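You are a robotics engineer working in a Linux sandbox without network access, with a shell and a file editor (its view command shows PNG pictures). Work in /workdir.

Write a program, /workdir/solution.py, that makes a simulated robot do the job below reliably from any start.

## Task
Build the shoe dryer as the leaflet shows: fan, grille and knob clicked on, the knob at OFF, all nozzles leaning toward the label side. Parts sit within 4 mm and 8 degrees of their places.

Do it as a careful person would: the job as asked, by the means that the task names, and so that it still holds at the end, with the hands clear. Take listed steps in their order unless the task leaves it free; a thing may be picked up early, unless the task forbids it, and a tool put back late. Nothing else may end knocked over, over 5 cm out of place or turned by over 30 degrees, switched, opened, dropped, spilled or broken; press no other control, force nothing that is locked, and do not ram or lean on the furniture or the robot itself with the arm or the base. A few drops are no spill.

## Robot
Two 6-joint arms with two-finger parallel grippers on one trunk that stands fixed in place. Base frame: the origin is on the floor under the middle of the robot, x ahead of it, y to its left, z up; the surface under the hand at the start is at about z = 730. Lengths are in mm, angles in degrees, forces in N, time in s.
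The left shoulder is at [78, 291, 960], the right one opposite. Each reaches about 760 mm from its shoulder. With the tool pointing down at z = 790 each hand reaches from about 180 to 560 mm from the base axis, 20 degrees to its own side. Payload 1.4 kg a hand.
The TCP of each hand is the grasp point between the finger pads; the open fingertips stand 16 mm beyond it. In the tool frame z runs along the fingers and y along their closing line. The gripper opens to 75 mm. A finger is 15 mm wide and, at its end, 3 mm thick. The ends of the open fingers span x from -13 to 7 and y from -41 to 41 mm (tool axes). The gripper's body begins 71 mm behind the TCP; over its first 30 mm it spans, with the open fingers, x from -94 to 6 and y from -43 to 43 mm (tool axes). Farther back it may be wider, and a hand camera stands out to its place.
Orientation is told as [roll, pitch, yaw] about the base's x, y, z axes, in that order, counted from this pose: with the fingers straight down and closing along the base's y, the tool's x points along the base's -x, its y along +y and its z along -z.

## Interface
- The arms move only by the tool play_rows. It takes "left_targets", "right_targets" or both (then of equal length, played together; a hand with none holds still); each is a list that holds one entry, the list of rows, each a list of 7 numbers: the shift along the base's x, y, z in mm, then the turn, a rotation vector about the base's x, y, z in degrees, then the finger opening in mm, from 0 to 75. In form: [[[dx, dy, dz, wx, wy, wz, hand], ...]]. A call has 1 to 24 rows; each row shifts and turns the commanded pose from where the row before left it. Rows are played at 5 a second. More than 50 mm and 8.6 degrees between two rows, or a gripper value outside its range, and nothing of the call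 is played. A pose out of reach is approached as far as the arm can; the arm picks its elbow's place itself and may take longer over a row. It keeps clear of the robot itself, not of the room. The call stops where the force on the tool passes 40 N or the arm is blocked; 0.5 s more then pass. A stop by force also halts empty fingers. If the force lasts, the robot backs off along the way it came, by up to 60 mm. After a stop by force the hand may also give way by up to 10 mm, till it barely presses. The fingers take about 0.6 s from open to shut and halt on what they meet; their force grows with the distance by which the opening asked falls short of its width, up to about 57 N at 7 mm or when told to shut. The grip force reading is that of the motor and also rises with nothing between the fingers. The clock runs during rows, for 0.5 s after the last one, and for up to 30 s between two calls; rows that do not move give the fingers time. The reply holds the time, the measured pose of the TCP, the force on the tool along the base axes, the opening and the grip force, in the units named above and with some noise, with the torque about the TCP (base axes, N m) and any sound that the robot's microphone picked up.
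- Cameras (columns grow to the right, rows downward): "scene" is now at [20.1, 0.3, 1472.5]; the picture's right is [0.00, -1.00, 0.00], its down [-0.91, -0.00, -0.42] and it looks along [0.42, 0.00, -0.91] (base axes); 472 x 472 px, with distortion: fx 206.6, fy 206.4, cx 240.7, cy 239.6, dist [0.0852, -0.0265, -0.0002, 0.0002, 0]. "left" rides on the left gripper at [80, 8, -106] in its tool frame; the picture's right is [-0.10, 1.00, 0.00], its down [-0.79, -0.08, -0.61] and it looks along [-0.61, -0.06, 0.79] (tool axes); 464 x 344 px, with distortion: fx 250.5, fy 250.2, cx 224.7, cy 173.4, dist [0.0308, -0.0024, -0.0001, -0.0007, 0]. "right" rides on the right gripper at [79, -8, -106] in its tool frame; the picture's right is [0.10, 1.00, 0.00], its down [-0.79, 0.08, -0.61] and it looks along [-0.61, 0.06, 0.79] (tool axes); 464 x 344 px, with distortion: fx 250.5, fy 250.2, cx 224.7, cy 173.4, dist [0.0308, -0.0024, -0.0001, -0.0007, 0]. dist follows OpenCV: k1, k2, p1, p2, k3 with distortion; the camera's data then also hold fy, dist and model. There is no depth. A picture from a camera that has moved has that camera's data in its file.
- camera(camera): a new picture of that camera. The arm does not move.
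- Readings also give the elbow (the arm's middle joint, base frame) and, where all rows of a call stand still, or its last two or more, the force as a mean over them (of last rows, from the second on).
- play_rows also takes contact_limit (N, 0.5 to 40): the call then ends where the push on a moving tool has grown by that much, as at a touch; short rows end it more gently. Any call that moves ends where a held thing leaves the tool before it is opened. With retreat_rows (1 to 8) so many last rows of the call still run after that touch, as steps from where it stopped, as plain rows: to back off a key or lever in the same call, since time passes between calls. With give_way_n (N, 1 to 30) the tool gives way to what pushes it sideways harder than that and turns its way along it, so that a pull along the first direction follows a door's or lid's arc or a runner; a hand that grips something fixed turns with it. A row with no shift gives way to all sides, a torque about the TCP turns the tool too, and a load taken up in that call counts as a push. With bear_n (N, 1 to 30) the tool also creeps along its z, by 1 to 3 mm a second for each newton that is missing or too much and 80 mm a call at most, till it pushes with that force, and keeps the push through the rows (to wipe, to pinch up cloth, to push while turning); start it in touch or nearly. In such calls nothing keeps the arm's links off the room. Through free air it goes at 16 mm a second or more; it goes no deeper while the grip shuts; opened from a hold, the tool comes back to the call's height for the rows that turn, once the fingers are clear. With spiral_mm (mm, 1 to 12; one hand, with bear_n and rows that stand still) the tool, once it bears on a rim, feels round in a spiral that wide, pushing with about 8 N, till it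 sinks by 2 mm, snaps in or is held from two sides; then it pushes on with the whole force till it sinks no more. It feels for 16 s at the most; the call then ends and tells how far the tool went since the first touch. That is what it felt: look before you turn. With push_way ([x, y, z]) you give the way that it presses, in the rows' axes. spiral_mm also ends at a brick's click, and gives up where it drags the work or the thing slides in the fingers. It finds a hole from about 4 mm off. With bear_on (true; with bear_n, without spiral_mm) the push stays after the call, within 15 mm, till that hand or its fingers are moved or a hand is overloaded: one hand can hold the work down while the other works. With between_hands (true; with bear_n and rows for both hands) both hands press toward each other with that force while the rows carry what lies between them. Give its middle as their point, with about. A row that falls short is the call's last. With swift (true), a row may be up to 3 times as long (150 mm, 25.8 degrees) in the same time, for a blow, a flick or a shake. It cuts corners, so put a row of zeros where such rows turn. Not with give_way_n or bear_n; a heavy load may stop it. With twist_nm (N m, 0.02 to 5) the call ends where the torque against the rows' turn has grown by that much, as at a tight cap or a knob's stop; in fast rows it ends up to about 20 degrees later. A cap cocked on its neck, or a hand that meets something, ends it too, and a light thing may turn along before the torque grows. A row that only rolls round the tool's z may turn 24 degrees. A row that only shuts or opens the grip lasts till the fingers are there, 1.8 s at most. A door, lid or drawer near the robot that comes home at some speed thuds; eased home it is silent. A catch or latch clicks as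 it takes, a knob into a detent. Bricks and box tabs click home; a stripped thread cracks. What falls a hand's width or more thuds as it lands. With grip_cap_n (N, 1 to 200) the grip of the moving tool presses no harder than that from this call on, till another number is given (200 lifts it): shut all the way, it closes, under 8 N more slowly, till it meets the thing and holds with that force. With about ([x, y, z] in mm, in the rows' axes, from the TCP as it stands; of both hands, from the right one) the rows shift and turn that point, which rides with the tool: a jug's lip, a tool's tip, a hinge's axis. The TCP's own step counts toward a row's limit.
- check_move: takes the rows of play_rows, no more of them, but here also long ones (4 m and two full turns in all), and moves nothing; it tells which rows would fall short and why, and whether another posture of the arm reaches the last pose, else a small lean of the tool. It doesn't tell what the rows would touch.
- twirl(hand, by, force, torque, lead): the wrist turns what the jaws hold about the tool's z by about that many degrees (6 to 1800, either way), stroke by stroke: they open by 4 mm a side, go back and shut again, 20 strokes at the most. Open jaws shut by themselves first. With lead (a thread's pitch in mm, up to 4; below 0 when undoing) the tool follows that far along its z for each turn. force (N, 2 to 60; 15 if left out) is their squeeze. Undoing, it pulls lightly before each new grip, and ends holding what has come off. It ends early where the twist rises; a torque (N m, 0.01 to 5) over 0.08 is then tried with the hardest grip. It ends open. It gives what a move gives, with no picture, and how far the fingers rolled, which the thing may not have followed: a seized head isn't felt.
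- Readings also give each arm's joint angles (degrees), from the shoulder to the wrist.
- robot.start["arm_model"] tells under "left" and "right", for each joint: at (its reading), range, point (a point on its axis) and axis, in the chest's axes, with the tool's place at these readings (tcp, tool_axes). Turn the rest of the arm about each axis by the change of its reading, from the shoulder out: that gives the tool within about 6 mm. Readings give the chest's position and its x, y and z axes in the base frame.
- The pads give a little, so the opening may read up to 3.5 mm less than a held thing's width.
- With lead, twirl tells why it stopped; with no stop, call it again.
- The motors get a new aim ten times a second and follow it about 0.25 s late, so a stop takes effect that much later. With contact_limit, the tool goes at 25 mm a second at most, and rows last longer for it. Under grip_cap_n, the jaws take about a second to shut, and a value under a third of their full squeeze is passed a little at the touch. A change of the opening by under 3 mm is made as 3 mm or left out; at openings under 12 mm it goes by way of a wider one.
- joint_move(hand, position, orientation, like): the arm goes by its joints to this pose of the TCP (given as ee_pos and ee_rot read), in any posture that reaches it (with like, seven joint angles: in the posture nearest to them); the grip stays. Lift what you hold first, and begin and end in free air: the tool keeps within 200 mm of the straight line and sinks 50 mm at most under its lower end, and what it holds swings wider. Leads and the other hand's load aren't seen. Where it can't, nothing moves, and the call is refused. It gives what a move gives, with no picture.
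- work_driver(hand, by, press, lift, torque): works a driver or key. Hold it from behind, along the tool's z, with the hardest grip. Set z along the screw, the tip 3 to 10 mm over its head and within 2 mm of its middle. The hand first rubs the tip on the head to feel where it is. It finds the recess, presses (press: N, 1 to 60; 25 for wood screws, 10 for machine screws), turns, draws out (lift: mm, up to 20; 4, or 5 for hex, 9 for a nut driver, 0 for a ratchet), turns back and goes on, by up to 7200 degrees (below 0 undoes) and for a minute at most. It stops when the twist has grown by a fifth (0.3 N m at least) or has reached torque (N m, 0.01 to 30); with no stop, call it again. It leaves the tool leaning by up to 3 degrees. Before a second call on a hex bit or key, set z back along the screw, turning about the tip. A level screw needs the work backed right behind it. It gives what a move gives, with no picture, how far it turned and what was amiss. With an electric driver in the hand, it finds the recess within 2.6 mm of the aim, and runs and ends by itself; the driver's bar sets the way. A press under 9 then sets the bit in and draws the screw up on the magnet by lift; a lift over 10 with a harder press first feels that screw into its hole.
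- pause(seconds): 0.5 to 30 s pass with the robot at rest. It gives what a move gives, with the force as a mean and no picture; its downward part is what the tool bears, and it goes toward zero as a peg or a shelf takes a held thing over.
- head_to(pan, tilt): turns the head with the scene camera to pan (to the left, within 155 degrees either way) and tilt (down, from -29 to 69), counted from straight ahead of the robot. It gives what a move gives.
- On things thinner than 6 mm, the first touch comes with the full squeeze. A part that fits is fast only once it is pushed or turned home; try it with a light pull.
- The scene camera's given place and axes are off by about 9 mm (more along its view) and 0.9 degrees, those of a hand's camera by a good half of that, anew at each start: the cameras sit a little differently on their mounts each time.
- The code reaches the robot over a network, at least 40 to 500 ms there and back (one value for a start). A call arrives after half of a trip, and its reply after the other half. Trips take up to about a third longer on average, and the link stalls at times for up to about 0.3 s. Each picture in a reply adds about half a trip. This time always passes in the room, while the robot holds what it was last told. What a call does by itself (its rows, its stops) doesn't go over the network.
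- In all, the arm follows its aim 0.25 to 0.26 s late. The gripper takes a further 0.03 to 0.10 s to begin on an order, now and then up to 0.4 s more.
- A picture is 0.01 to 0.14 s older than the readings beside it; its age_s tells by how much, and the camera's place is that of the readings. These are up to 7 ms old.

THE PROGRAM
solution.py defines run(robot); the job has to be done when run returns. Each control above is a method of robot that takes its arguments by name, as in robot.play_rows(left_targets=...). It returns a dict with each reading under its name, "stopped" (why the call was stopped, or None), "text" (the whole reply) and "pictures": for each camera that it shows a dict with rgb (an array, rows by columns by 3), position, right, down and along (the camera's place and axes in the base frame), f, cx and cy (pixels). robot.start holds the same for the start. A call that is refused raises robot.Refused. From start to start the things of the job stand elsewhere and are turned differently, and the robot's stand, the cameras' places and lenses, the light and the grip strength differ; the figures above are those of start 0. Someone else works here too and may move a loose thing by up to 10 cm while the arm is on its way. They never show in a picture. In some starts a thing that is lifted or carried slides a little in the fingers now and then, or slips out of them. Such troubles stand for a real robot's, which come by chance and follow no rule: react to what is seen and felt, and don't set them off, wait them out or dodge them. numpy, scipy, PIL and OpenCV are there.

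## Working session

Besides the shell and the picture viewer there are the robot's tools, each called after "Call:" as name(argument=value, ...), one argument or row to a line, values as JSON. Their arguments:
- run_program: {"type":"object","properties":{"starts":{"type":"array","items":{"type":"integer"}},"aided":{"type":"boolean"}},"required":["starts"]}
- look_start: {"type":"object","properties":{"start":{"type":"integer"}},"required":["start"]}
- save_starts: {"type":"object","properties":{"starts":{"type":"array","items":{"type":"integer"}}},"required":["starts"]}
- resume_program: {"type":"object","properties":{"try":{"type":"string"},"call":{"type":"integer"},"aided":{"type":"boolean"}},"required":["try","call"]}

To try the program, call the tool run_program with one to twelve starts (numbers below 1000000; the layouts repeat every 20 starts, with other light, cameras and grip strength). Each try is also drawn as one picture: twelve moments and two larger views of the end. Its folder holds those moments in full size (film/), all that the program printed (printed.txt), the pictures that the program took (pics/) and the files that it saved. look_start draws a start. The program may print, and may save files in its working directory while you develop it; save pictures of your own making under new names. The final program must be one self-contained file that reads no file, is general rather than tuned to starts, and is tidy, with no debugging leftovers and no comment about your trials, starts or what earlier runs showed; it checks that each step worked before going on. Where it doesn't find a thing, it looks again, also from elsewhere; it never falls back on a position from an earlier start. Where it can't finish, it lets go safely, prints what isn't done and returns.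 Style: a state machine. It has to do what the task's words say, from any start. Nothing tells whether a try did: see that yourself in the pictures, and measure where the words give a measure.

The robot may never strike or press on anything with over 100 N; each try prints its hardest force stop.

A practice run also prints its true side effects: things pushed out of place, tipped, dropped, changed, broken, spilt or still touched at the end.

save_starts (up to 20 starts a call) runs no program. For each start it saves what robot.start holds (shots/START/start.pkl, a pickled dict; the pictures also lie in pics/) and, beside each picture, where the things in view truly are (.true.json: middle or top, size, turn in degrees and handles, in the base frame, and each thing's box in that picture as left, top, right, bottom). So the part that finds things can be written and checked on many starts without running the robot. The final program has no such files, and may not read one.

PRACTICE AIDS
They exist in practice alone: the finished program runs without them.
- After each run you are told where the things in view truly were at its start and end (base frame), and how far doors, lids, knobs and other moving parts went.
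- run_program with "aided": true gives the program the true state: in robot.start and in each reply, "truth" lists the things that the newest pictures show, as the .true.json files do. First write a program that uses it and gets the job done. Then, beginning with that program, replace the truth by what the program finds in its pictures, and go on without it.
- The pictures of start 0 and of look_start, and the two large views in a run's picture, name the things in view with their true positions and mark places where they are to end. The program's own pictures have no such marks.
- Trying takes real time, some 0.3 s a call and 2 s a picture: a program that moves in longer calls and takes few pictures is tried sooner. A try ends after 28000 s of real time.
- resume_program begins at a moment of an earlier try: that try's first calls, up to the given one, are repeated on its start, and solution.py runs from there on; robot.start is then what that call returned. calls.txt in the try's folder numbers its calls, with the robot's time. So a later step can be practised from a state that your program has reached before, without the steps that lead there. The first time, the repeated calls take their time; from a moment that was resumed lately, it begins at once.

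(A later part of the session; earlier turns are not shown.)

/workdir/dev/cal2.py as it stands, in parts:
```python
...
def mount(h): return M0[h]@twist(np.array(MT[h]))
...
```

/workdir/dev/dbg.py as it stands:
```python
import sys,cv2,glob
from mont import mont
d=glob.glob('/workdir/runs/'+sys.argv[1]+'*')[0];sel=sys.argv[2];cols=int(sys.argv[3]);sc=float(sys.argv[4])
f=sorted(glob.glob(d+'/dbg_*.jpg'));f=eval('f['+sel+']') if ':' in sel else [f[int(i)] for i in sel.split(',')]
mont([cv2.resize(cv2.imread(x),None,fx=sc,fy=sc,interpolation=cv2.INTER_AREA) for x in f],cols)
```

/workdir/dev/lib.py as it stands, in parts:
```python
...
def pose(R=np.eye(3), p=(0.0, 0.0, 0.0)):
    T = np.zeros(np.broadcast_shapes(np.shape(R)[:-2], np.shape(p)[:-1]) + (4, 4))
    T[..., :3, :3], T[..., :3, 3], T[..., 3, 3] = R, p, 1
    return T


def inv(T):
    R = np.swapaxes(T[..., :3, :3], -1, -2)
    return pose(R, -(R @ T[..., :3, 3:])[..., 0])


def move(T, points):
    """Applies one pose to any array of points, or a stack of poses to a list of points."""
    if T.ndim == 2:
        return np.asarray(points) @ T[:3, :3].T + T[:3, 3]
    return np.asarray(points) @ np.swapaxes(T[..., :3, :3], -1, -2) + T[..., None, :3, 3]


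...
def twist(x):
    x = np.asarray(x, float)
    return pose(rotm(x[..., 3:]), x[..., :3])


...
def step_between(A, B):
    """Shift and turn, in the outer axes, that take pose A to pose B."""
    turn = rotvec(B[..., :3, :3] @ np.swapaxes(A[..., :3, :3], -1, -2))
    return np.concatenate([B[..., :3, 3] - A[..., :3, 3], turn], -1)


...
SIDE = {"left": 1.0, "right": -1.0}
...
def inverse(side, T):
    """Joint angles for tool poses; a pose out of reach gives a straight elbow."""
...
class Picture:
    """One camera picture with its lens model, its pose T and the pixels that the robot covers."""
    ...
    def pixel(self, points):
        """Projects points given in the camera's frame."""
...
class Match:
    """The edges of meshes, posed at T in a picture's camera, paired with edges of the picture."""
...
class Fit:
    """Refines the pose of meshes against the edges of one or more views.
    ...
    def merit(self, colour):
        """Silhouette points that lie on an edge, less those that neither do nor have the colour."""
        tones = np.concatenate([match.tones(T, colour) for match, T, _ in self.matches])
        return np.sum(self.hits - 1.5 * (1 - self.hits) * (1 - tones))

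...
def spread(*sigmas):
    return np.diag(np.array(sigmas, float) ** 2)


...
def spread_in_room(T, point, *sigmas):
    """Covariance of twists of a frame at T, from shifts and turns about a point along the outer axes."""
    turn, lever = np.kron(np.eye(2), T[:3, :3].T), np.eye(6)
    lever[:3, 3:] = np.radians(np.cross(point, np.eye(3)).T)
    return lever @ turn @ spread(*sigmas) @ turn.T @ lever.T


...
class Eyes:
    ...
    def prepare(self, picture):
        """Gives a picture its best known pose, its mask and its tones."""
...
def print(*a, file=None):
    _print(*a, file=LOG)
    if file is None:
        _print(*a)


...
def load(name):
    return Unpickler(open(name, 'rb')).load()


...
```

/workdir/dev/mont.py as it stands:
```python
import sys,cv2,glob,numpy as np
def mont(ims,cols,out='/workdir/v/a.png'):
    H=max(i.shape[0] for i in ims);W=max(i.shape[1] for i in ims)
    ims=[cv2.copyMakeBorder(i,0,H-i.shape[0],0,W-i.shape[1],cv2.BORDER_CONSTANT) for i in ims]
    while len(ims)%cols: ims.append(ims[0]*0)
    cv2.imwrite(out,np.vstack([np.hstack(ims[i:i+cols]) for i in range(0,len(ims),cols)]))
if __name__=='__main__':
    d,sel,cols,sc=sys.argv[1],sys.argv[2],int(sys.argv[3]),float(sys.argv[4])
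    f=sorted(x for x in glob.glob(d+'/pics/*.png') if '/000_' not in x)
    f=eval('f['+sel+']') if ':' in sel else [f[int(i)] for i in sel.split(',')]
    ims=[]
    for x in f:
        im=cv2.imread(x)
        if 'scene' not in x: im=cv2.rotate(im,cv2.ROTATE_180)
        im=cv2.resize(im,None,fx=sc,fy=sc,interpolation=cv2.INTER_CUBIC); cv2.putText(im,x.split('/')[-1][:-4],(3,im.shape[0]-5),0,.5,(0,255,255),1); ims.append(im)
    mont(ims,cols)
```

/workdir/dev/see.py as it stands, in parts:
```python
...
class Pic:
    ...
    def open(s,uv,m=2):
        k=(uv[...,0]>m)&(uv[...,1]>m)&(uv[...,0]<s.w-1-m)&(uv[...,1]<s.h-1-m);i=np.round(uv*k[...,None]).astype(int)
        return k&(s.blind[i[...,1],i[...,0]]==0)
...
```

View /workdir/v/a.png

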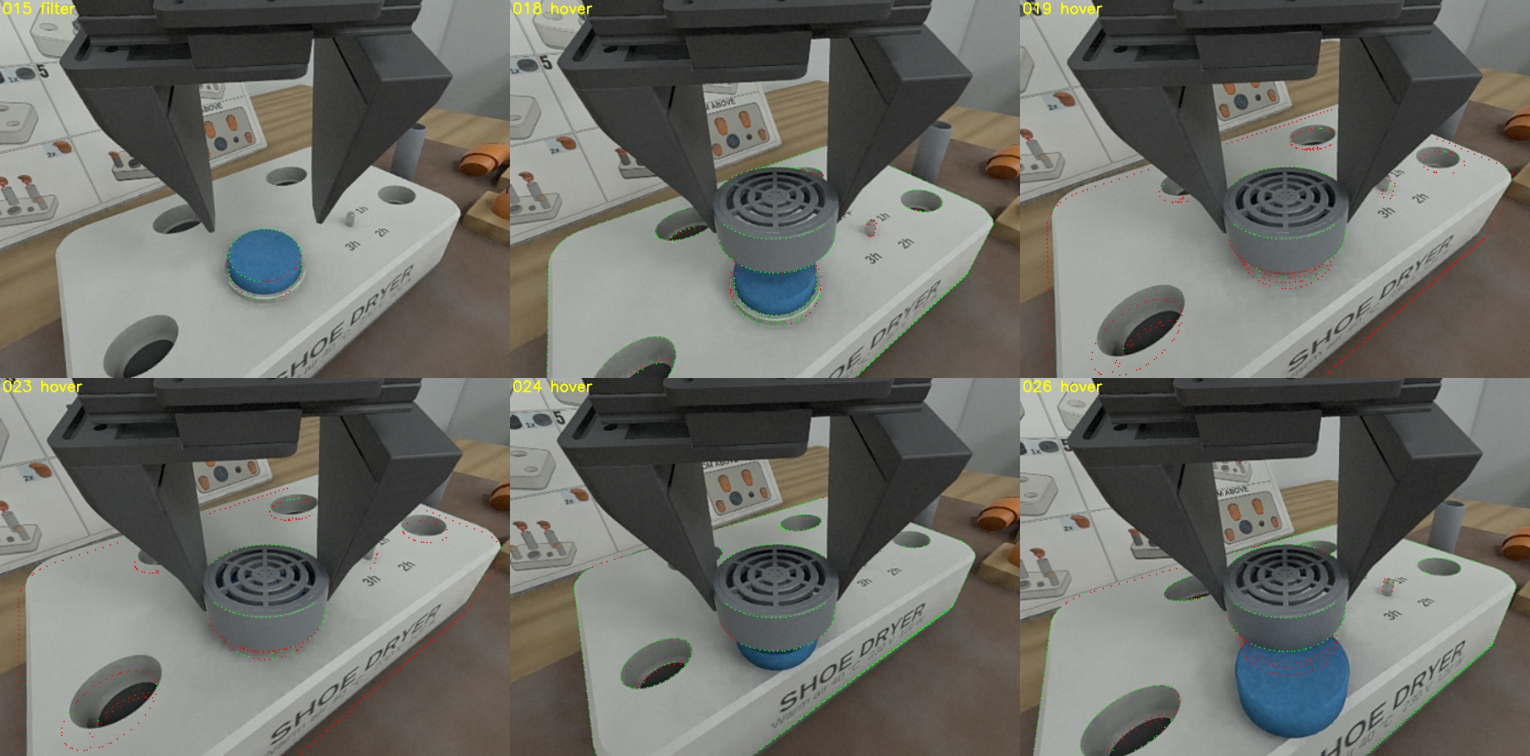

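```bash
cd /workdir && sed -n '222,228p' runs/041_start23/log.txt | cut -c1-110; sed -n '296,325p' runs/041_start23/calls.txt | cut -c1-200; ls runs/041_start23 | head -30 | tr '\n' ' '; sed -n '/^def inverse/,/^def /p;/^JOINT/p' src/a_geometry.py; sed -n '/def aim/,/def links/p' src/e_rig.py
```

```text
      creep 17.6 [1.8 1.1 0. ] [ 4.3  5.  -0. ] 0.0 [-7.1  4.7 -0.6]
      creep 9.0 [ 9.1 -5.9  0. ] [ 0.4  0.2 -0.2] 0.0 [-1.4  0.3 -0.3]
      creep 0.0 [ 5.7 -3.3  0. ] [ 0.3  0.  -0.2] -0.4 [-0.5  1.1  0.8]
      creep 0.0 [ 5.3 -3.5  0. ] [ 0.3  0.  -0.2] -0.5 [-0.8  0.5 -0.4]
      creep 0.0 [ 5.3 -3.6  0. ] [ 0.3  0.  -0.2] -1.0 [ 0.1 -2.   0.9]
      order 15.2 [0 0 0] [-4.7  3.6 18.1] [-0.4  0.1  1.8] 
      order 11.2 [0 0 0] [-3.7  3.  16.5] [ 0.1 -0.4  2.9] 
296 522.5 s camera
297 524.6 s play_rows
298 526.0 s play_rows
299 527.2 s play_rows
300 528.6 s play_rows
301 529.9 s play_rows
302 531.3 s play_rows
303 532.7 s play_rows
304 534.0 s play_rows
305 534.4 s camera
306 536.0 s play_rows
307 536.3 s camera
308 538.0 s play_rows
309 538.2 s camera
310 539.9 s play_rows
311 541.4 s play_rows
312 542.8 s play_rows
313 543.1 s camera
314 544.8 s play_rows
315 546.2 s play_rows
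316 547.7 s play_rows
317 549.1 s play_rows
318 550.5 s play_rows
319 550.8 s camera
320 552.4 s play_rows
321 553.8 s play_rows
322 556.2 s play_rows
323 558.1 s play_rows
324 560.4 s play_rows
325 562.2 s play_rows
calls.txt dbg_000.jpg dbg_001.jpg dbg_002.jpg dbg_003.jpg dbg_004.jpg dbg_005.jpg dbg_006.jpg dbg_007.jpg dbg_008.jpg dbg_009.jpg dbg_010.jpg dbg_011.jpg dbg_012.jpg dbg_013.jpg dbg_014.jpg dbg_015.jpg dbg_016.jpg dbg_017.jpg dbg_018.jpg dbg_019.jpg dbg_020.jpg dbg_021.jpg dbg_022.jpg dbg_023.jpg dbg_024.jpg dbg_025.jpg dbg_026.jpg dbg_027.jpg dbg_028.jpg JOINT_LOW = np.array([-110.0, -60.0, 33.0, -88.0, -88.0, -118.0])
JOINT_HIGH = np.array([110.0, 118.0, 170.0, 88.0, 88.0, 118.0])
def inverse(side, T):
    """Joint angles for tool poses; a pose out of reach gives a straight elbow."""
    R = T[..., :3, :3]
    swing = T[..., :3, 3] - R @ TOOL - arm_root(side)
    plane = heading(swing)
    local = rz(-plane) @ R @ TOOL_DOWN
    pitch = np.degrees(np.arctan2(local[..., 0, 2], local[..., 2, 2]))
    drop = ry(pitch) @ WRIST
    out = np.hypot(swing[..., 0], swing[..., 1]) - 20 - drop[..., 0]
    up = swing[..., 2] - drop[..., 2]
    a, b = UPPER_ARM[2], norm(FOREARM)
    bend = np.arccos(np.clip((out ** 2 + up ** 2 - a * a - b * b) / (2 * a * b), -1, 1))
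    shoulder = np.degrees(np.arctan2(out, up) - np.arctan2(b * np.sin(bend), a + b * np.cos(bend)))
    elbow = np.degrees(bend + np.arctan2(FOREARM[2], FOREARM[0]))
    side_tilt = np.degrees(np.arcsin(np.clip(-local[..., 1, 2], -1, 1)))
    roll = np.degrees(np.arctan2(local[..., 1, 0], local[..., 1, 1]))
    wrist = (pitch - shoulder - elbow) % 360 - 180
    return np.stack([plane, shoulder, elbow, wrist, side_tilt, roll], -1)


def joint_room(q):
    def aim(self, side, T, rough=False):
        """The joint readings at which the tool truly has the pose T."""
        arm = self.state[self.ARM[side]]
        root, hand = self._ends(side, arm)
        q = inverse(side, inv(root) @ T @ inv(hand)) - arm[:6]
        return q if rough else q - self._give(side, q - self._give(side, q, arm), arm)

    def reach(self, side, T):
        """Rough joint readings for tool poses, and the degrees left to a limit, as read or truly."""
        q = self.aim(side, T, rough=True)
        return q, np.minimum(joint_room(q), joint_room(q + self.state[self.ARM[side]][:6]))

    def links(self, side, q):
```

```bash
cd /workdir/dev && cat > t53.py <<'E'
from lib import *
import glob,json,sys
run,a,b=sys.argv[1],int(sys.argv[2]),int(sys.argv[3])
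job=load(sorted(glob.glob('/workdir/runs/%s/state*.pkl'%run))[0]); rig=job.rig
for s in SIDE: print(s,rig.state[rig.ARM[s]][:6])
for f in sorted(glob.glob('/workdir/runs/%s/pics/*.json'%run)):
    n=int(f.split('/')[-1].split('_')[0]); side=f.split('_')[-1].split('.')[0]
    if a<=n<=b and side in SIDE and 'true' not in f:
        d=json.load(open(f))
        T=pose(np.transpose([d['right'],d['down'],d['along']]),d['position'])
        print(n,side,inverse(side,T@inv(rig.told_mount[side])))
E
ls ../runs/041_start23/pics | sed -n '140,146p'; python3 t53.py 041_start23 60 85; python3 - <<'E'
import pickle
s=pickle.load(open('/workdir/shots/3/start.pkl','rb'))
for j in s['arm_model']['left']['joints']: print(j['at'],j['range'])
E
```

```text
285_left.png
289_left.json
289_left.png
308_left.json
308_left.png
311_scene.json
311_scene.png
left [ 0.57 -0.48  0.71  1.58 -2.18 -2.05]
right [-0.68 -0.64  0.91 -5.77  1.47 -1.27]
60 right [  24.35   33.29   76.2    53.41    1.72 -106.55]
64 right [ 49.14  19.12  96.78  66.5  -17.7   49.04]
68 right [-12.13  16.75  96.78  72.38  12.59   8.11]
72 right [-23.34  23.87  86.64  70.22  -5.31 -77.21]
75 right [-21.9   47.15  45.36  80.1   10.01 -28.89]
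79 right [ -3.61  14.95 106.7   30.87  18.49 -75.1 ]
83 right [ 12.88  -8.84 125.21  40.15 -12.46   9.5 ]Traceback (most recent call last):
  File "<stdin>", line 3, in <module>
KeyError: 'joints'
```

```bash
cd /workdir/dev && python3 t53.py 041_start23 280 340; python3 - <<'E'
import pickle
s=pickle.load(open('/workdir/shots/3/start.pkl','rb'))
m=s['arm_model']['left']
print(m.keys())
for k,v in m.items():
    if k not in('tcp','tool_axes'): print(k,str(v)[:900])
E
```

```text
left [ 0.57 -0.48  0.71  1.58 -2.18 -2.05]
right [-0.68 -0.64  0.91 -5.77  1.47 -1.27]
281 left [-35.66  58.11  51.31  48.25   1.41   0.81]
285 left [-35.61  58.02  51.28  48.19   1.42   0.82]
289 left [-35.54  58.03  51.59  47.99   1.39   0.81]
308 left [-35.52  51.65  55.78  49.74   1.27   0.71]
315 left [-51.08  39.22  94.18  24.87  -0.42  -3.68]
325 left [-51.76  45.48  93.21  18.46  -0.15  -3.34]
333 left [-51.75  42.48  92.13  23.01  -0.32  -3.56]
336 left [-35.56  59.26  42.96  55.7    1.64   2.09]
dict_keys(['at', 'range', 'point', 'axis', 'slides', 'tcp', 'tool_axes'])
at [29.47, 12.8, 0.0, 90.03, 76.98, 90.22, 29.33]
range [[-148.0, 173.0], [-88.0, 118.0], [0.0, 0.0], [2.0, 175.0], [-88.0, 88.0], [2.0, 178.0], [-118.0, 118.0]]
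point [[60.0, 300.0, -40.9], [77.4, 290.1, 0.0], [77.4, 290.1, 0.0], [128.3, 261.4, 257.4], [347.9, 137.3, 261.5], [382.5, 117.7, 187.6], [348.3, 137.2, 152.2]]
axis [[0.0, 0.0, -1.0], [0.492, 0.8706, 0.0], [0.0, 0.0, 0.0], [0.492, 0.8706, 0.0], [0.492, 0.8706, 0.0], [0.8706, -0.492, 0.0033], [-0.0047, -0.0017, 1.0]]
slides [False, False, False, False, False, False, False]
```

```bash
cd /workdir/dev && python3 t53.py 041_start23 341 500; cat ../runs/041_start23/pics/3[3]6_left.json | head -c 600
```

```text
left [ 0.57 -0.48  0.71  1.58 -2.18 -2.05]
right [-0.68 -0.64  0.91 -5.77  1.47 -1.27]
345 left [-35.67  76.48  13.76  73.69   2.06   2.1 ]
347 left [-35.62  76.54  13.76  73.61   2.05   2.1 ]
349 left [-35.74  77.5   13.76  71.96   2.13   2.15]
354 left [-35.67  77.45  13.76  72.12   2.1    2.11]
360 left [-35.84  77.28  13.76  73.1    2.39   2.07]
375 left [-35.14  49.96  63.5   45.52   1.77   1.76]
379 left [-35.36  60.64  44.12  54.51   1.67   1.82]
383 left [-35.4   50.56  64.89  36.65   1.14   2.12]
393 left [-35.8   67.71  30.38  60.24   1.11   2.46]
395 left [-35.34  60.69  44.64  53.63   1.1    2.  ]
406 left [-32.8   60.64  46.66  50.95  -5.53   1.57]
408 left [-32.87  59.81  48.33  49.57  -5.54   1.59]
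410 left [-33.01  59.36  49.81  48.25  -5.52   1.72]
416 left [-33.15  62.    44.6   52.8   -5.52   1.85]
441 left [-35.73  55.74  50.66  52.93   1.6    2.33]
449 right [ 21.11  15.93 132.61  17.03  -0.63   2.14]
456 right [ 21.8   25.1  130.97   9.31  -0.77   1.69]
462 right [ 21.56  20.66 129.28  15.42  -0.65   1.91]
465 right [ 27.    46.84  66.7   50.77  -7.9  -16.67]
471 right [ 27.04  47.62  70.35  45.9   -7.91 -16.8 ]
478 right [ 26.96  47.96  70.17  45.82  -7.9  -16.77]
482 right [ 26.84  47.92  70.21  45.81  -7.92 -16.73]
487 right [ 26.75  47.95  70.11  46.04  -7.93 -16.6 ]
{"position": [415.8, 49.8, 931.0], "right": [0.6176, 0.7848, 0.0507], "down": [0.3689, -0.3461, 0.8627], "along": [0.6946, -0.5141, -0.5033], "f": 250.5, "cx": 224.7, "cy": 173.4, "fy": 250.2, "dist": [0.0308, -0.0024, -0.0001, -0.0007, 0], "model": "radial", "age_s": 0.042}
```

```bash
cd /workdir && grep -n "try\|: the\|seated\|\] *\[(\|FIND" runs/041_start21/log.txt | cut -c1-160 | head -70
```

```text
2:67 FIND 126.1
77:   try (0, 0) True [ 0.6  1.  -2. ] 17.0
91:   seated fan [-0.1  1.5 -2.6] [ 0.4 -0.3 -0. ]
141:   try (0, 0) True [-0.1 -1.6  2.3] 5.0
154:   seated filter [ 0.4 -0.9  2.7] [-0.7 -0.6  0. ]
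160:PICK: the grille is not where it was
162:251 FIND 434.1
235:   try (0, 1.8) True [-2.8 -3.5 -2.7] 17.0
251:   seated grille [-0.3  0.5  0.4] [-0.4 -0.6  0. ]
319:   try (0, 0) True [ 2.3 -2.8 -2.9] 21.0
335:   seated knob [-0.   0.2 -0.9] [ 0.3 -0.3  0. ]
418:   try (0, 0) False [18.4 -7.4 15.7] 7.0
464:   try (1.7, 0) True [-3.2  1.6 -0.5] 11.0
478:   seated long tube [-0.5 -0.1  0.4] [ 0.7 -0.1  0. ]
550:   try (0, 0) True [-1.2 -0.9 -0.5] 11.0
565:   seated long tube [0.5 0.4 0.5] [0.5 0.1 0.2]
634:   try (0, 0) False [-5.5  4.5  1.8] 18.0
672:   try (1.7, 0) False [-1.6  4.2  4.3] 18.0
705:   try (-1.7, 0) False [2.4 4.3 4.6] 18.0
742:   try (0, 1.6) False [-0.3  4.4  2.2] 18.0
771:   try (0, -1.6) False [1.  5.7 4.8] 18.0
781:INSERT: the short tube does not go in
818:   try (0, 0) False [-1.1  3.7  5.1] 18.0
855:   try (1.7, 0) False [-3.   4.8  3.2] 18.0
887:   try (-1.7, 0) False [1.  3.6 5.3] 18.0
927:   try (0, 1.6) False [-1.5  2.7  3.9] 18.0
961:   try (0, -1.6) False [-0.8  4.9  5.3] 18.0
972:INSERT: the short tube does not go in
1026:   try (0, 0) False [-2.2  3.6  3.4] 18.0
1075:   try (1.7, 0) False [-2.8  5.7  3.2] 18.0
1127:   try (-1.7, 0) False [1.  3.3 5.3] 18.0
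1178:   try (0, 1.6) False [-0.3  3.5  4.8] 18.0
1212:   try (0, -1.6) False [-0.3  6.1  4.4] 18.0
1223:INSERT: the short tube does not go in
1256:   try (0, 0) False [-0.8  5.1  4.7] 18.0
1296:   try (1.7, 0) False [-4.1  5.5  1.4] 18.0
1364:   try (-1.7, 0) False [ 1.9  1.  11.8] 7.0
1417:   try (0, 1.6) False [2.2 2.6 3.5] 18.0
1469:   try (0, -1.6) False [-2.7  5.   1.8] 18.0
1478:INSERT: the short tube does not go in
1540:   try (0, 0) True [-5.7  3.1 -7.5] 11.0
1556:CHECK: the short tube has not stayed in its seat
1558:1379 FIND 1916.8
1628:   try (0, 0) True [-1.1 -1.3  0.5] 11.0
1642:   seated short tube [0.6 0.1 1.2] [ 1.  -0.1  0.1]
1705:   try (0, 0) False [ 6.1  5.4 14.7] 7.0
1755:   try (1.7, 0) False [ 2.7  3.2 14.8] 7.0
1811:   try (-1.7, 0) True [-0.9 -2.6 -2. ] 11.0
1824:   seated short tube [ 1.2 -1.6  0.2] [-0.3 -0.1  0.1]
1915:   try (0, 0) False [-0.   2.4  3.7] 18.0
1988:   try (1.7, 0) False [-2.1  3.   3.4] 18.0
2038:   try (-1.7, 0) False [1.5 1.5 3.1] 18.0
2081:   try (0, 1.6) False [-0.9  1.1  3.2] 18.0
2122:   try (0, -1.6) False [-0.7  1.3  3.4] 18.0
2134:INSERT: the small nozzle does not go in
2169:   try (0, 0) True [ 3.2  0.1 -1.3] 11.0
2183:   seated small nozzle [ 0.4  2.3 -5.7] [ 2.5 -2.6 -0.5]
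2186:   seated small nozzle [ 1.   0.8 -0.3] [-0.1 -0.3 -0.1]
2270:   try (0, 0) True [ 1.4 -0.9 -0.7] 11.0
2284:   seated small nozzle [ 0.   1.9 -0.7] [-0.1  0.3 -0.1]
2346:PUT_DOWN: the large nozzle is not where it was
2348:2020 FIND 2740.6
2473:   try (0, 0) True [-1.4 -0.8 -2.3] 11.0
2487:   seated large nozzle [ 0.9  1.4 -0.6] [-0.1 -0.  -0.2]
2549:   try (0, 0) True [ 0.1  0.4 -1.1] 11.0
2563:   seated large nozzle [-0.8  0.7 -0.4] [ 0.1 -0.1 -0.4]
```

```bash
cd /workdir && sed -n '567,672p' runs/041_start21/log.txt | grep -v "creep" | cut -c1-120
```

```text
   short tube [(0.4, [('left', [459.0, 328.0, 740.0], 20), ('left', [401.0, 144.0, 784.0], 20)])]
608 PICK 921.1
    refit short tube True 105 0.81 [ 0.1 -0.4  0.2 -0.1 -0.3  2.8] -0.12
    shot 046 short tube
    refit short tube True 131 0.86 [-0.7  0.3  0.1  0.   0.2 -0. ] -0.26
    shot 047 short tube
    before [ 0.5  1.   0.9 -0.1 -0.3 -0. ]
    width 32.2 34.0 [ 0.9  1.   1.9 -0.1 -0.  -0.2]
    hold 94 0.9 [0.89] [-0.3  1.2 -0.3 -1.2 -0.1 -0.2] -0.23
629 CARRY 943.8
   carry [(0.0, [('left', [401.0, 145.0, 784.0], 20), ('left', [401.0, 145.0, 784.0], 20)])]
629 INSERT 943.8
    hold 65 0.62 [0.14, 0.2, 0.13, 0.25, 0.41] [13.3 -1.4 -1.1  1.4 27.1 -0.4] -0.12
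    base [(True, 'base', 108, 1.0, 1.11, 2.24)]
    seen 109 1.0 [ 0.1 -0.1 -0.2  0.1 -0.1  0. ]
    shot 048 hover
    hold 95 0.52 [0.22, 0.25, 0.4, 0.26, 0.37] [-8.4  0.1  8.2 -1.  -5.9 -1.8] -0.07
    base [(True, 'base', 97, 0.87, 2.32, 2.72)]
    seen 105 0.87 [ 0.5 -0.2 -0.4  0.1 -0.2  0.1]
    shot 049 hover
    hold 96 0.39 [0.37, 0.37, 0.4, 0.45, 0.4] [ 2.1 -0.2 -0.4  0.1  1.7 -0.2] -0.02
    base [(True, 'base', 111, 0.9, 3.74, 1.7)]
    seen 109 0.92 [ 0.7  0.1 -0.5 -0.   0.   0.1]
    shot 050 hover
      order 20.5 [0 0 0] [ 1.8 -0.9 22.5] [-0.5  0.5  0.5] 
      order 18.5 [0 0 0] [-0.4  0.7 19.4] [-0.5  0.6 -0.5] 
      order 18.5 [0 0 0] [-0.7  0.2 19.4] [ 0.4 -0.7  0. ] 
      order 18.5 [0 0 0] [-0.8  0.1 19.1] [-1.1  1.4  1.1] 
      order 18.5 [0 0 0] [-0.4  0.3 18.6] [-0.4  1.1  0.4] 
    seen 108 0.85 [ 0.1 -1.5 -0.3 -0.  -0.1 -0.1]
    shot 051 hover
    servo [ 0.2  1.9 18.4]
      order 21.3 [0 0 0] [ 1.   0.8 20.4] [-0.3  2.1 -0.5] 
      order 21.3 [0 0 0] [ 0.4 -0.6 20.2] [-0.4  0.1 -0.2] 
      order 21.3 [0 0 0] [ 0.3 -0.1 20.1] [ 0.4 -0.3 -0.5] 
    seen 105 0.85 [ 0.5 -1.1 -0.7 -0.  -0.1 -0.1]
    shot 052 hover
    servo [-0.1 -0.5 20.5]
      order 18.7 [0 0 0] [-0.1 -0.6 20.3] [ 0.4 -0.4  0. ] 
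      order 15.7 [0 0 0] [ 0.2 -0.9 17.8] [ 0.7  0.9 -0.2] 
      order 12.7 [0 0 0] [-0.1 -1.3 14.1] [-1.2 -0.2  0.6] 
      order 9.7 [0 0 0] [-0.4 -1.4 11.8] [0.4 0.3 0.4] 
      order 6.7 [0 0 0] [ 0.4 -1.1 11.6] [-0.6  1.   3.1] 
      order 11.6 [ 0.  0. -3.] [-2.1  1.5  8. ] [-1.4  0.8  0.9] 
      order 8.0 [ 0.  0. -5.] [-2.1  0.3  6.2] [0.8 0.1 5.4] 
      order 6.2 [ 0.  0. -8.] [-2.5  0.7  5.9] [-1.4 -0.8  7.4] 
      order 5.9 [  0.   0. -11.] [-2.3  2.   5.6] [-1.7  1.1 11.8] 
      order 5.6 [  0.   0. -14.] [-4.   2.8  4.8] [-3.   2.3 14.7] 
      order 4.8 [  0.   0. -18.] [-5.5  4.5  1.8] [-0.8  1.3 19.3] 
   try (0, 0) False [-5.5  4.5  1.8] 18.0
      order 1.8 [ -0.   -0.  -12.3] [-2.1  2.3  5.4] [-4.8  1.1 18.4] 
      order 3.3 [-0.  -0.  -6.7] [-1.4  1.1  5.8] [-2.4 -0.9  9.1] 
      order 4.8 [-0. -0. -1.] [-0.8  0.8  6.2] [-1.5 -0.7  1.8] 
      order 11.2 [0 0 0] [-1.   1.1  8. ] [-0.5 -0.8 -1.4] 
      order 16.2 [0 0 0] [-1.8  1.1 13.1] [ 0.1  0.3 -0.9] 
      order 21.2 [0 0 0] [-0.2  0.5 18.3] [ 0.4  0.2 -1.4] 
      order 26.2 [0 0 0] [ 0.8 -0.  23.4] [ 0.7 -0.4 -1.8] 
      order 31.2 [0 0 0] [-1.2 -0.  28.3] [-2.1  0.4 -1.8] 
    hold 96 0.51 [0.38, 0.42, 0.45, 0.51, 0.52] [-3.2  0.   3.2 -0.5  3.  -1.4] 0.1
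    base [(True, 'base', 105, 0.85, 0.94, 1.57)]
    seen 104 0.88 [ 0.4 -0.1 -0.4 -0.  -0.  -0.1]
    shot 053 hover
      order 20.6 [0 0 0] [ 0.3 -1.4 24.2] [ 0.4 -0.2  0.8] 
      order 16.9 [0 0 0] [ 0.3  0.9 19.2] [ 0.1 -0.5  1.1] 
      order 16.9 [0 0 0] [ 0.5  0.9 17.6] [-1.8  1.  -0.2] 
      order 19.9 [0 0 0] [-1.8  0.6 17.4] [ 0.5 -0.2 -1.2] 
      order 22.9 [0 0 0] [-0.6 -0.2 19.7] [ 0.   1.1 -1.1] 
      order 22.9 [0 0 0] [ 0.3  0.4 21. ] [ 0.4  0.2 -1.8] 
    seen 103 0.9 [ 0.9 -0.1 -0.6  0.  -0.1 -0. ]
    shot 054 hover
    servo [-0.2  0.4 21.2]
      order 20.1 [0 0 0] [-0.1 -0.3 21.5] [-0.4  0.  -0.4] 
      order 17.1 [0 0 0] [ 1.2 -1.7 20.5] [0.7 0.7 0. ] 
      order 14.1 [0 0 0] [ 0.9 -1.5 16. ] [-0.8  0.   1.7] 
      order 11.1 [0 0 0] [ 1.7 -1.9 13.8] [ 0.  -0.6  0.3] 
      order 8.1 [0 0 0] [ 1.1 -1.1 12.1] [ 0.3 -0.8  0.4] 
      order 5.1 [0 0 0] [ 1.9 -1.   7.3] [0.7 1.1 1.7] 
      order 2.1 [0 0 0] [ 2.1 -0.6  7. ] [-3.3  1.1  7.2] 
      order 7.0 [ 0.  0. -3.] [ 1.5 -1.   7.1] [ 0.5 -0.3  1.5] 
      order 7.1 [ 0.  0. -5.] [ 1.1 -0.8  6.6] [ 1.9 -0.1  3. ] 
      order 6.6 [ 0.  0. -8.] [1.  0.1 6.3] [ 0.9 -0.1  6.3] 
      order 6.3 [  0.   0. -11.] [0.1 1.2 5.9] [ 0.7 -0.8 10.4] 
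      order 5.9 [  0.   0. -14.] [-0.8  2.8  5.1] [-0.7  0.5 13.7] 
      order 5.1 [  0.   0. -18.] [-1.6  4.2  4.3] [ 0.6  1.1 16.2] 
   try (1.7, 0) False [-1.6  4.2  4.3] 18.0
```

```bash
cd /workdir && python3 dev/dbg.py 041_start21 47,48,49,50,53,55 3 0.55
```

```text
(no output)
```

View /workdir/v/a.png

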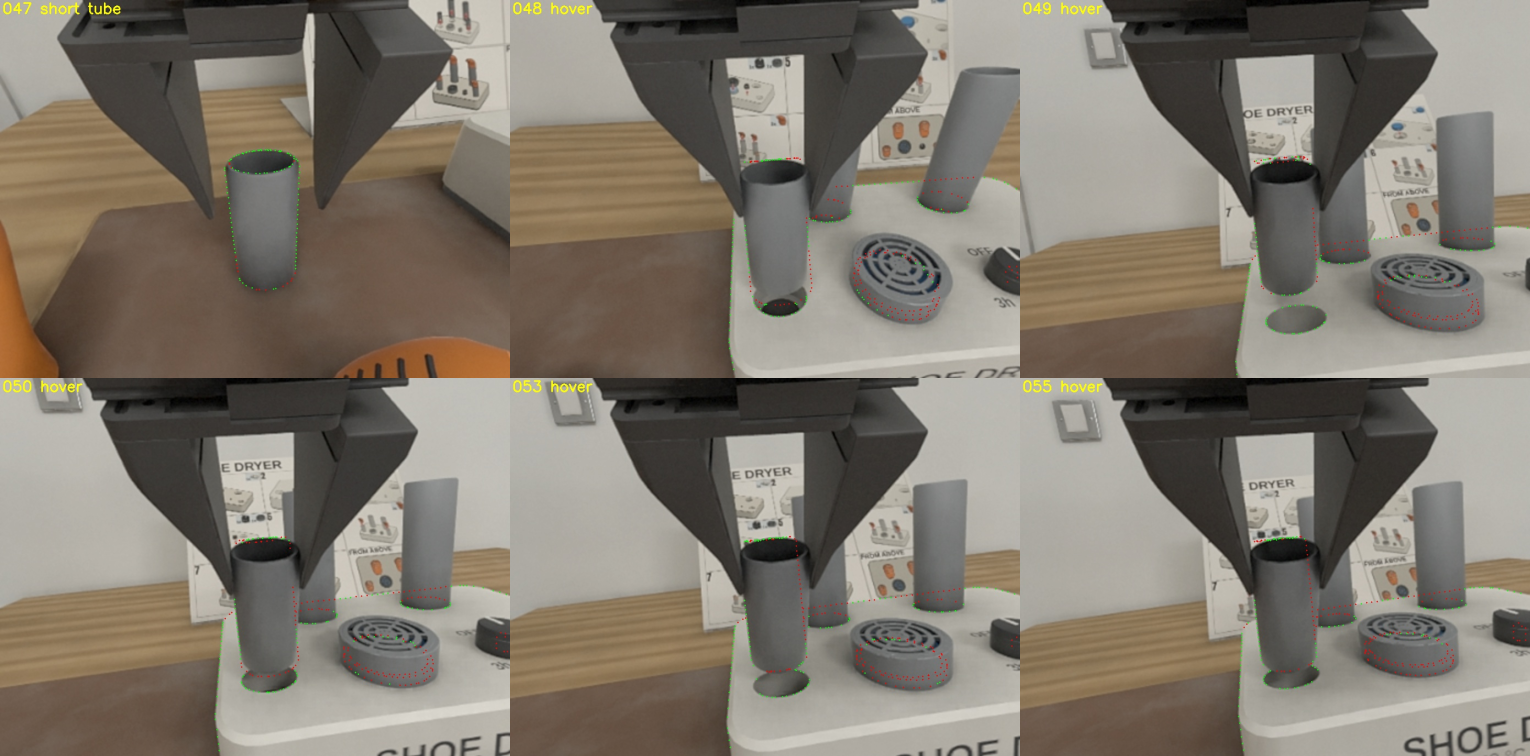

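```bash
cd /workdir/dev && cat t47.py | head -40; sed -n '/^class Picture/,/^class Fit/p' ../src/d_vision.py; ls ../runs/041_start21/pics | grep png | awk -F_ '$1>700 && $1<830' | tr '\n' ' '
```

```text
from t36 import *
from mont import mont
import lib,json,glob
def pic(job,run,f,side,opening):
    f=f'/workdir/runs/{run}/pics/{f}';d=json.load(open(f[:-4]+'.json'));d['rgb']=cv2.imread(f)[...,::-1];p=Picture(side,d);p.postures={};p.opening=opening;p.joints=inverse(side,p.told@inv(job.rig.told_mount[side]));job.eyes.prepare(p);return p
def draw(p,items):
    im=(255*(p.raw[...,::-1]/255.)**.7).astype(np.uint8);im=cv2.resize(im,None,fx=2,fy=2,interpolation=cv2.INTER_CUBIC)
    for meshes,T,col in items:
        M=Match(p,meshes,T,2,spacing=3)
        for u in (p.pixel(move(T,M.points))+.5)*2-.5: cv2.circle(im,(int(round(u[0])),int(round(u[1]))),1,col,-1)
    return cv2.rotate(im,cv2.ROTATE_180)
if __name__=='__main__':
    run='038_start4';job=lib.load(f'/workdir/runs/{run}/state938.pkl');arm=job.busy_arm;H=arm.held.T;back=inv(job.rig.mount[arm.side])
    fs=sorted([f.split('/')[-1] for f in glob.glob(f'/workdir/runs/{run}/pics/*left.png')],key=lambda f:int(f.split('_')[0]));print(fs[-32:])
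    ims=[]
    for f in sys.argv[1:]:
        p=pic(job,run,f+'_left.png','left',43);ims.append(draw(p,[(LARGE_NOZZLE.meshes,back@H,(0,255,0)),(LARGE_NOZZLE.meshes,back@stepped(H,np.array([8.8,-.1,6,0,6.7,-.2])),(255,0,0))]))
    if ims: mont(ims,2)
class Picture:
    """One camera picture with its lens model, its pose T and the pixels that the robot covers."""

    def __init__(self, camera, data, opening=None):
        self.camera, self.opening = camera, opening
        self.raw = np.asarray(data["rgb"])[..., :3]
        self.image = cv2.GaussianBlur(self.raw.astype(np.float32), (0, 0), 0.7)
        self.height, self.width = self.raw.shape[:2]
        self.focal = np.array([data["f"], data.get("fy", data["f"])], float)
        self.middle = np.array([data["cx"], data["cy"]], float)
        self.lens = np.array(data.get("dist", np.zeros(5)), float)
        u, _, v = np.linalg.svd(np.c_[data["right"], data["down"], data["along"]])
        self.told = self.T = pose(u @ v, data["position"])
        self.blind = np.zeros((self.height, self.width), np.uint8)
        self.tones, self.bright, self.joints = {}, None, None

    def pixel(self, points):
        """Projects points given in the camera's frame."""
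        flat = points[..., :2] / np.maximum(points[..., 2:], 1.0)
        x, y = flat[..., 0], flat[..., 1]
        k1, k2, p1, p2 = self.lens[:4]
        r = np.minimum(x * x + y * y, 2.6)
        gain = 1 + k1 * r + k2 * r * r
        bent = np.stack([x * gain + 2 * p1 * x * y + p2 * (r + 2 * x * x),
                         y * gain + p1 * (r + 2 * y * y) + 2 * p2 * x * y], -1)
        return bent * self.focal + self.middle

    def project(self, points):
        return self.pixel(move(inv(self.T), points))

    def on_level(self, uv, z):
        """Where the rays through pixels meet the level plane at height z."""
        uv = np.asarray(uv, float)
        ray = np.concatenate([(uv - self.middle) / self.focal, np.ones(uv.shape[:-1] + (1,))], -1) * 100
        for _ in range(6):
            ray[..., :2] += (uv - self.pixel(ray)) / self.focal * 90
        ray = ray @ self.T[:3, :3].T
        return self.T[:3, 3] + ray * ((z - self.T[2, 3]) / np.minimum(ray[..., 2:], -1.0))

    @staticmethod
    def sample(image, uv):
        return cv2.remap(image, uv.astype(np.float32), None, cv2.INTER_LINEAR, borderMode=cv2.BORDER_REPLICATE)

    def sees(self, uv, border=2):
        inside = ((uv > border) & (uv < [self.width - 1 - border, self.height - 1 - border])).all(-1)
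        index = np.round(uv * inside[..., None]).astype(int)
        return inside & (self.blind[index[..., 1], index[..., 0]] == 0)

    def cover(self, T, pieces, grow=0):
        """Mask of convex pieces whose frame has the pose T in the camera."""
        mask = np.zeros_like(self.blind)
        for piece in pieces:
            points = move(T, piece)
            points = points[points[:, 2] > 5]
            if len(points) > 2:
                uv = np.clip(self.pixel(points), -4000, 4000)
                cv2.fillConvexPoly(mask, cv2.convexHull(np.round(uv * 8).astype(np.int32)), 1, shift=3)
        return cv2.dilate(mask, np.ones((2 * grow + 1,) * 2, np.uint8)) if grow else mask

    def cover_beads(self, centres, radii):
        """Mask of spheres in the room."""
        mask, centres = np.zeros_like(self.blind), move(inv(self.T), centres)
        for centre, radius in zip(centres, radii):
            if centre[2] > radius / 2 and norm(centre[:2]) < 1.7 * centre[2] + 2 * radius:
                rim = unit(oval(1, 1, 0, count=12) @ turn_onto(UP, centre).T) * radius + centre
                mask |= self.cover(np.eye(4), [rim])
        return mask

    def white_at(self, points):
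        """The colour of the brighter pixels among those that show these points."""
        uv = self.project(points)
        colours = self.sample(self.image, uv[None])[0][self.sees(uv)]
        return np.median(colours[colours[:, 1] >= np.percentile(colours[:, 1], 60)], 0)

    def shade(self, white):
        """Works out how much each pixel is like each colour of the job."""
        light = np.log((self.image + 4) / (white + 4)).astype(np.float32)
        red, blue = light[..., 0] - light[..., 1], light[..., 2] - light[..., 1]
        bright, warm = np.exp(light[..., 1]), red - blue
        tint = warm * ramp(bright, 0.02, 0.33)
        neutral, orange = ramp(tint, 0.25, 0.08) * ramp(tint, -0.55, -0.3), ramp(red, 0.36, 0.56)
        self.bright = bright
        if self.camera in SIDE:
            orange = cv2.morphologyEx(orange, cv2.MORPH_CLOSE, VENT_SLOT)
        self.tones = {"white": neutral * ramp(bright, 0.45, 0.75), "dark": neutral * ramp(bright, 0.95, 0.65),
                      "orange": orange, "blue": ramp(warm, -0.3, -0.7),
                      "wood": ramp(-blue - red, -0.02, 0.1) * ramp(warm, 0.2, 0.35) * (1 - orange)}

    def find_edges(self, uv, normals, rim, reach, colour):
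        """Offset along each normal to the likeliest edge, and that edge's strength."""
        offsets = np.arange(-np.ceil(reach) - 2, np.ceil(reach) + 2.1, 0.5)
        line = uv[:, None] + normals[:, None] * offsets[:, None]
        along = (normals[:, ::-1] * [1, -1])[:, None]
        colours = sum(self.sample(self.image, line + k * along) for k in (-1, 0, 1)) / 3
        slope = norm(colours[:, 2:] - colours[:, :-2])
        before, here, after = slope[:, 2:-4], slope[:, 3:-3], slope[:, 4:-2]
        offsets = offsets[4:-4]
        score = (here >= before) & (here > after) & self.sees(line[:, 4:-4])
        score = score * np.sqrt(here) * np.exp(-0.5 * (offsets / (0.6 * reach)) ** 2)
        fitting = np.ones_like(score)
        if colour in self.tones:
            tone = self.sample(self.tones[colour], line)
            fitting = np.where(rim[:, None], ramp(tone[:, :-8] - tone[:, 8:], -0.1, 0.3), 1)
        rows, best = np.arange(len(uv)), (score * fitting).argmax(1)
        before, here, after = before[rows, best], here[rows, best], after[rows, best]
        offset = offsets[best] + 0.25 * (before - after) / np.minimum(before - 2 * here + after, -1e-3)
        return offset, here * fitting[rows, best] * (score[rows, best] > 0)


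class Match:
    """The edges of meshes, posed at T in a picture's camera, paired with edges of the picture."""

    def __init__(self, picture, meshes, T, reach, others=(), select=None, spacing=3.0):
        self.picture = picture
        eye, rows = inv(T)[:3, 3], []
        for mesh in meshes:
            points, normals, rim = mesh.outline(eye, spacing / picture.focal[0])
            in_camera = move(T, points)
            uv = picture.pixel(in_camera)
            use = picture.sees(uv) & (in_camera[:, 2] > 20) & ((points[:, 2] <= mesh.vague[0]) | (points[:, 2] >= mesh.vague[1]))
            if select is not None:
                use &= select(points, rim)
            for other, place in [*others, *((m, T) for m in meshes if m is not mesh)]:
                back = inv(place)
                use[use] = ~other.hides(back[:3, 3], move(back, in_camera[use]))
            self.last = mesh.last[0][use], mesh.last[1][use]  # DEV
            if use.any():
                uv, rim = uv[use], rim[use]
                across = unit(picture.pixel(move(T, points[use] + 0.3 * normals[use])) - uv)
                offset, strength = picture.find_edges(uv, across, rim, reach, mesh.colour)
                rows.append(np.c_[points[use], across, uv + across * offset[:, None], ramp(strength, 3, 13), rim])
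        table = np.vstack(rows) if rows else np.zeros((0, 9))
        self.points, self.across, self.found = table[:, :3], table[:, 3:5], table[:, 5:7]
        self.weight, self.rim = table[:, 7], table[:, 8] > 0

    def miss(self, T, swell=0.0):
        """Pixels by which the edges lie beyond the picture's, with the silhouette swollen by so many."""
        return dot(self.across, self.picture.pixel(move(T, self.points)) - self.found) + swell * self.rim

    def slopes(self, T):
        """How each miss changes with a small twist of the meshes' frame."""
        points = move(T, self.points)
        pull = self.across * self.picture.focal / points[:, 2:]
        pull = np.c_[pull, -dot(pull, points[:, :2]) / points[:, 2]] @ T[:3, :3]
        return np.c_[pull, np.radians(np.cross(self.points, pull))]

    def hits(self, T, swell=0.0):
        """How well each silhouette point lies on an edge of the picture."""
        return (ramp(self.weight, 0, 0.3) * (abs(self.miss(T, swell)) < 1))[self.rim]

    def tones(self, T, colour):
        """How much of a colour there is just inside each silhouette point."""
        inside = self.picture.pixel(move(T, self.points[self.rim])) - 2.5 * self.across[self.rim]
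        return self.picture.sample(self.picture.tones[colour], inside[None])[0] if len(inside) else np.zeros(0)


class Fit:
717_left.png 727_left.png 749_left.png 755_left.png 776_left.png 781_left.png 786_left.png 807_left.png 812_left.png 
```

```bash
cd /workdir/dev && ls ../runs/041_start21/pics | grep -c png; grep -c camera ../runs/041_start21/calls.txt; grep camera ../runs/041_start21/calls.txt | awk '$1>600 && $1<720' | cut -d' ' -f1 | tr '\n' ' '; python3 t53.py 041_start21 690 900
```

```text
301
298
605 608 612 622 629 632 634 637 644 648 668 678 699 705 left [-0.24 -0.85  0.28 -5.43  1.02  3.18]
right [ 0.06 -0.5   0.22 -4.03 -1.35 -1.47]
692 left [-31.03   5.97 133.06   8.11  18.02  17.42]
696 left [-31.39   6.02 132.61   8.56  18.28  17.7 ]
717 left [-31.62   5.14 131.27  11.3   18.79  17.98]
727 left [-32.27   3.83 137.16   3.21  19.29  15.88]
749 left [-32.62   3.58 136.59   4.19  19.72  15.87]
755 left [-32.95   3.54 137.91   2.9   19.83  16.53]
776 left [-33.14   1.58 139.12   3.06  20.09  16.89]
781 left [-32.35   3.64 136.95   4.03  19.23  15.93]
786 left [-32.03   3.78 137.59   3.03  18.95  15.67]
807 left [-32.09   2.26 136.21   6.32  18.94  15.79]
812 left [-32.89   3.66 137.8    2.47  19.7   16.27]
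832 left [-33.63  -0.14 137.58   4.29  20.79  16.17]
834 left [-33.09   0.02 135.98   6.96  20.33  15.93]
842 left [-32.61   3.74 138.73   0.67  20.04  15.66]
846 left [-32.72   4.01 138.73   0.36  20.06  15.68]
863 left [-32.86   3.54 139.87  -2.84  20.55  15.71]
867 left [-32.76   3.33 137.65   2.31  19.79  15.94]
875 left [-32.32   3.82 138.68   0.5   19.34  15.61]
894 left [-32.47   2.51 137.81   2.57  19.56  15.57]
900 left [-33.05   3.33 138.87   1.09  20.06  15.95]
```

```bash
cd /workdir/dev && cat > hp.py <<'E'
from lib import *
import lib,json,glob,sys
from mont import mont
def files(run):
    fs=sorted(glob.glob(f'/workdir/runs/{run}/pics/*.png'),key=lambda f:int(f.split('/')[-1].split('_')[0]))
    calls=[int(l.split()[0]) for l in open(f'/workdir/runs/{run}/calls.txt') if 'camera' in l]
    return dict(zip(calls,fs[len(fs)-len(calls):]))
def pic(job,run,call,opening=75):
    f=files(run)[call];side=f[:-4].split('_')[-1];d=json.load(open(f[:-4]+'.json'));d['rgb']=cv2.imread(f)[...,::-1];p=Picture(side,d)
    p.postures={s:a.joints for s,a in job.arms.items() if s!=side};p.opening=opening
    if side in SIDE: p.joints=inverse(side,p.told@inv(job.rig.told_mount[side]))
    job.eyes.prepare(p);return p
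def draw(p,items,crop=None,sc=2):
    im=(255*(p.raw[...,::-1]/255.)**.7).astype(np.uint8);im=cv2.resize(im,None,fx=sc,fy=sc,interpolation=cv2.INTER_CUBIC)
    for meshes,T,col in items:
        M=Match(p,meshes,T,2,spacing=3)
        for u in (p.pixel(move(T,M.points))+.5)*sc-.5: cv2.circle(im,(int(round(u[0])),int(round(u[1]))),1,col,-1)
    if p.camera!='scene': im=cv2.rotate(im,cv2.ROTATE_180)
    return im if crop is None else im[crop[1]*sc:crop[3]*sc,crop[0]*sc:crop[2]*sc]
E
cat > t54.py <<'E'
from hp import *
run='041_start21';job=lib.load(f'/workdir/runs/{run}/state629.pkl');arm=job.busy_arm;H=arm.held.T;back=inv(job.rig.mount[arm.side]);kind=arm.held.part.kind
rng=np.random.default_rng(0);ims=[]
pads=move(inv(H),(0,0,9));print('pads',pads)
for c in (629,632,634,648):
    p=pic(job,run,c,arm.width);views=[(p,back,(),.01)]
    wide=spread_in_room(H,pads,9,.4,9,3,25,3)+spread(0,0,0,0,0,8);res=[]
    for s in rng.multivariate_normal(np.zeros(6),wide*.6,80,method='eigh'):
        f=Fit(views,kind.meshes,H@twist(s),wide,prior=H);res.append((f.merit(kind.colour),f))
    res.sort(key=lambda r:-r[0])
    for m,f in res[:5]: print(c,round(m,1),f.count,round(f.quality,2),step_between(H@pose(p=pads),f.T@pose(p=pads)).round(1),round(f.matches[0][2],2))
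    ims.append(draw(p,[(kind.meshes,back@H,(0,0,255)),(kind.meshes,back@res[0][1].T,(0,255,0))],(170,110,310,310),4))
mont(ims,4)
E
python3 t54.py
```

```text
pads [ 0.14 -1.02 55.46]
629 82.9 92 0.91 [ 0.1  0.1 -0.1 -0.2 -0.1 -1.1] -0.24
629 82.9 92 0.91 [ 0.2  0.1 -0.2 -0.2 -0.2 -0.9] -0.25
629 82.9 92 0.91 [ 0.1  0.1 -0.2 -0.2 -0.1 -1. ] -0.24
629 82.9 92 0.91 [ 0.2  0.1 -0.2 -0.2 -0.2 -1.1] -0.24
629 82.9 92 0.91 [ 0.1  0.  -0.1 -0.2 -0.1 -1.1] -0.24
632 77.8 95 0.82 [ 2.4 -0.   6.   1.4 -0.8  0.8] -0.39
632 77.0 95 0.81 [ 2.3  0.   6.1  1.7 -0.9  1.5] -0.33
632 77.0 95 0.81 [ 2.3 -0.   6.   1.6 -0.8  1.1] -0.36
632 76.8 95 0.81 [ 2.4 -0.   6.   1.5 -0.8  1. ] -0.38
632 76.6 96 0.8 [ 2.3  0.   6.1  1.7 -0.9  1.5] -0.33
634 76.0 90 0.84 [ 2.3 -0.1  6.1  1.2  0.   0.4] -0.42
634 75.1 90 0.83 [ 2.3 -0.1  6.1  1.2  0.   0.6] -0.42
634 75.1 90 0.83 [ 2.3 -0.1  6.1  1.3  0.   0.7] -0.42
634 75.0 89 0.84 [ 2.3 -0.1  6.1  1.2 -0.   0.5] -0.43
634 74.7 90 0.83 [ 2.2 -0.1  6.2  1.5 -0.1  1.3] -0.42
648 72.1 93 0.78 [ 1.7 -0.1  6.8  1.4 -0.5  1.1] -0.34
648 71.9 94 0.77 [ 1.6 -0.1  6.9  1.6 -0.6  1.5] -0.3
648 71.9 94 0.76 [ 1.6 -0.1  6.9  1.5 -0.6  1.2] -0.31
648 71.4 94 0.76 [ 1.6 -0.1  7.   1.5 -1.1  1.2] -0.28
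648 70.9 93 0.76 [ 1.6 -0.1  6.8  1.4 -0.6  1.1] -0.33
```

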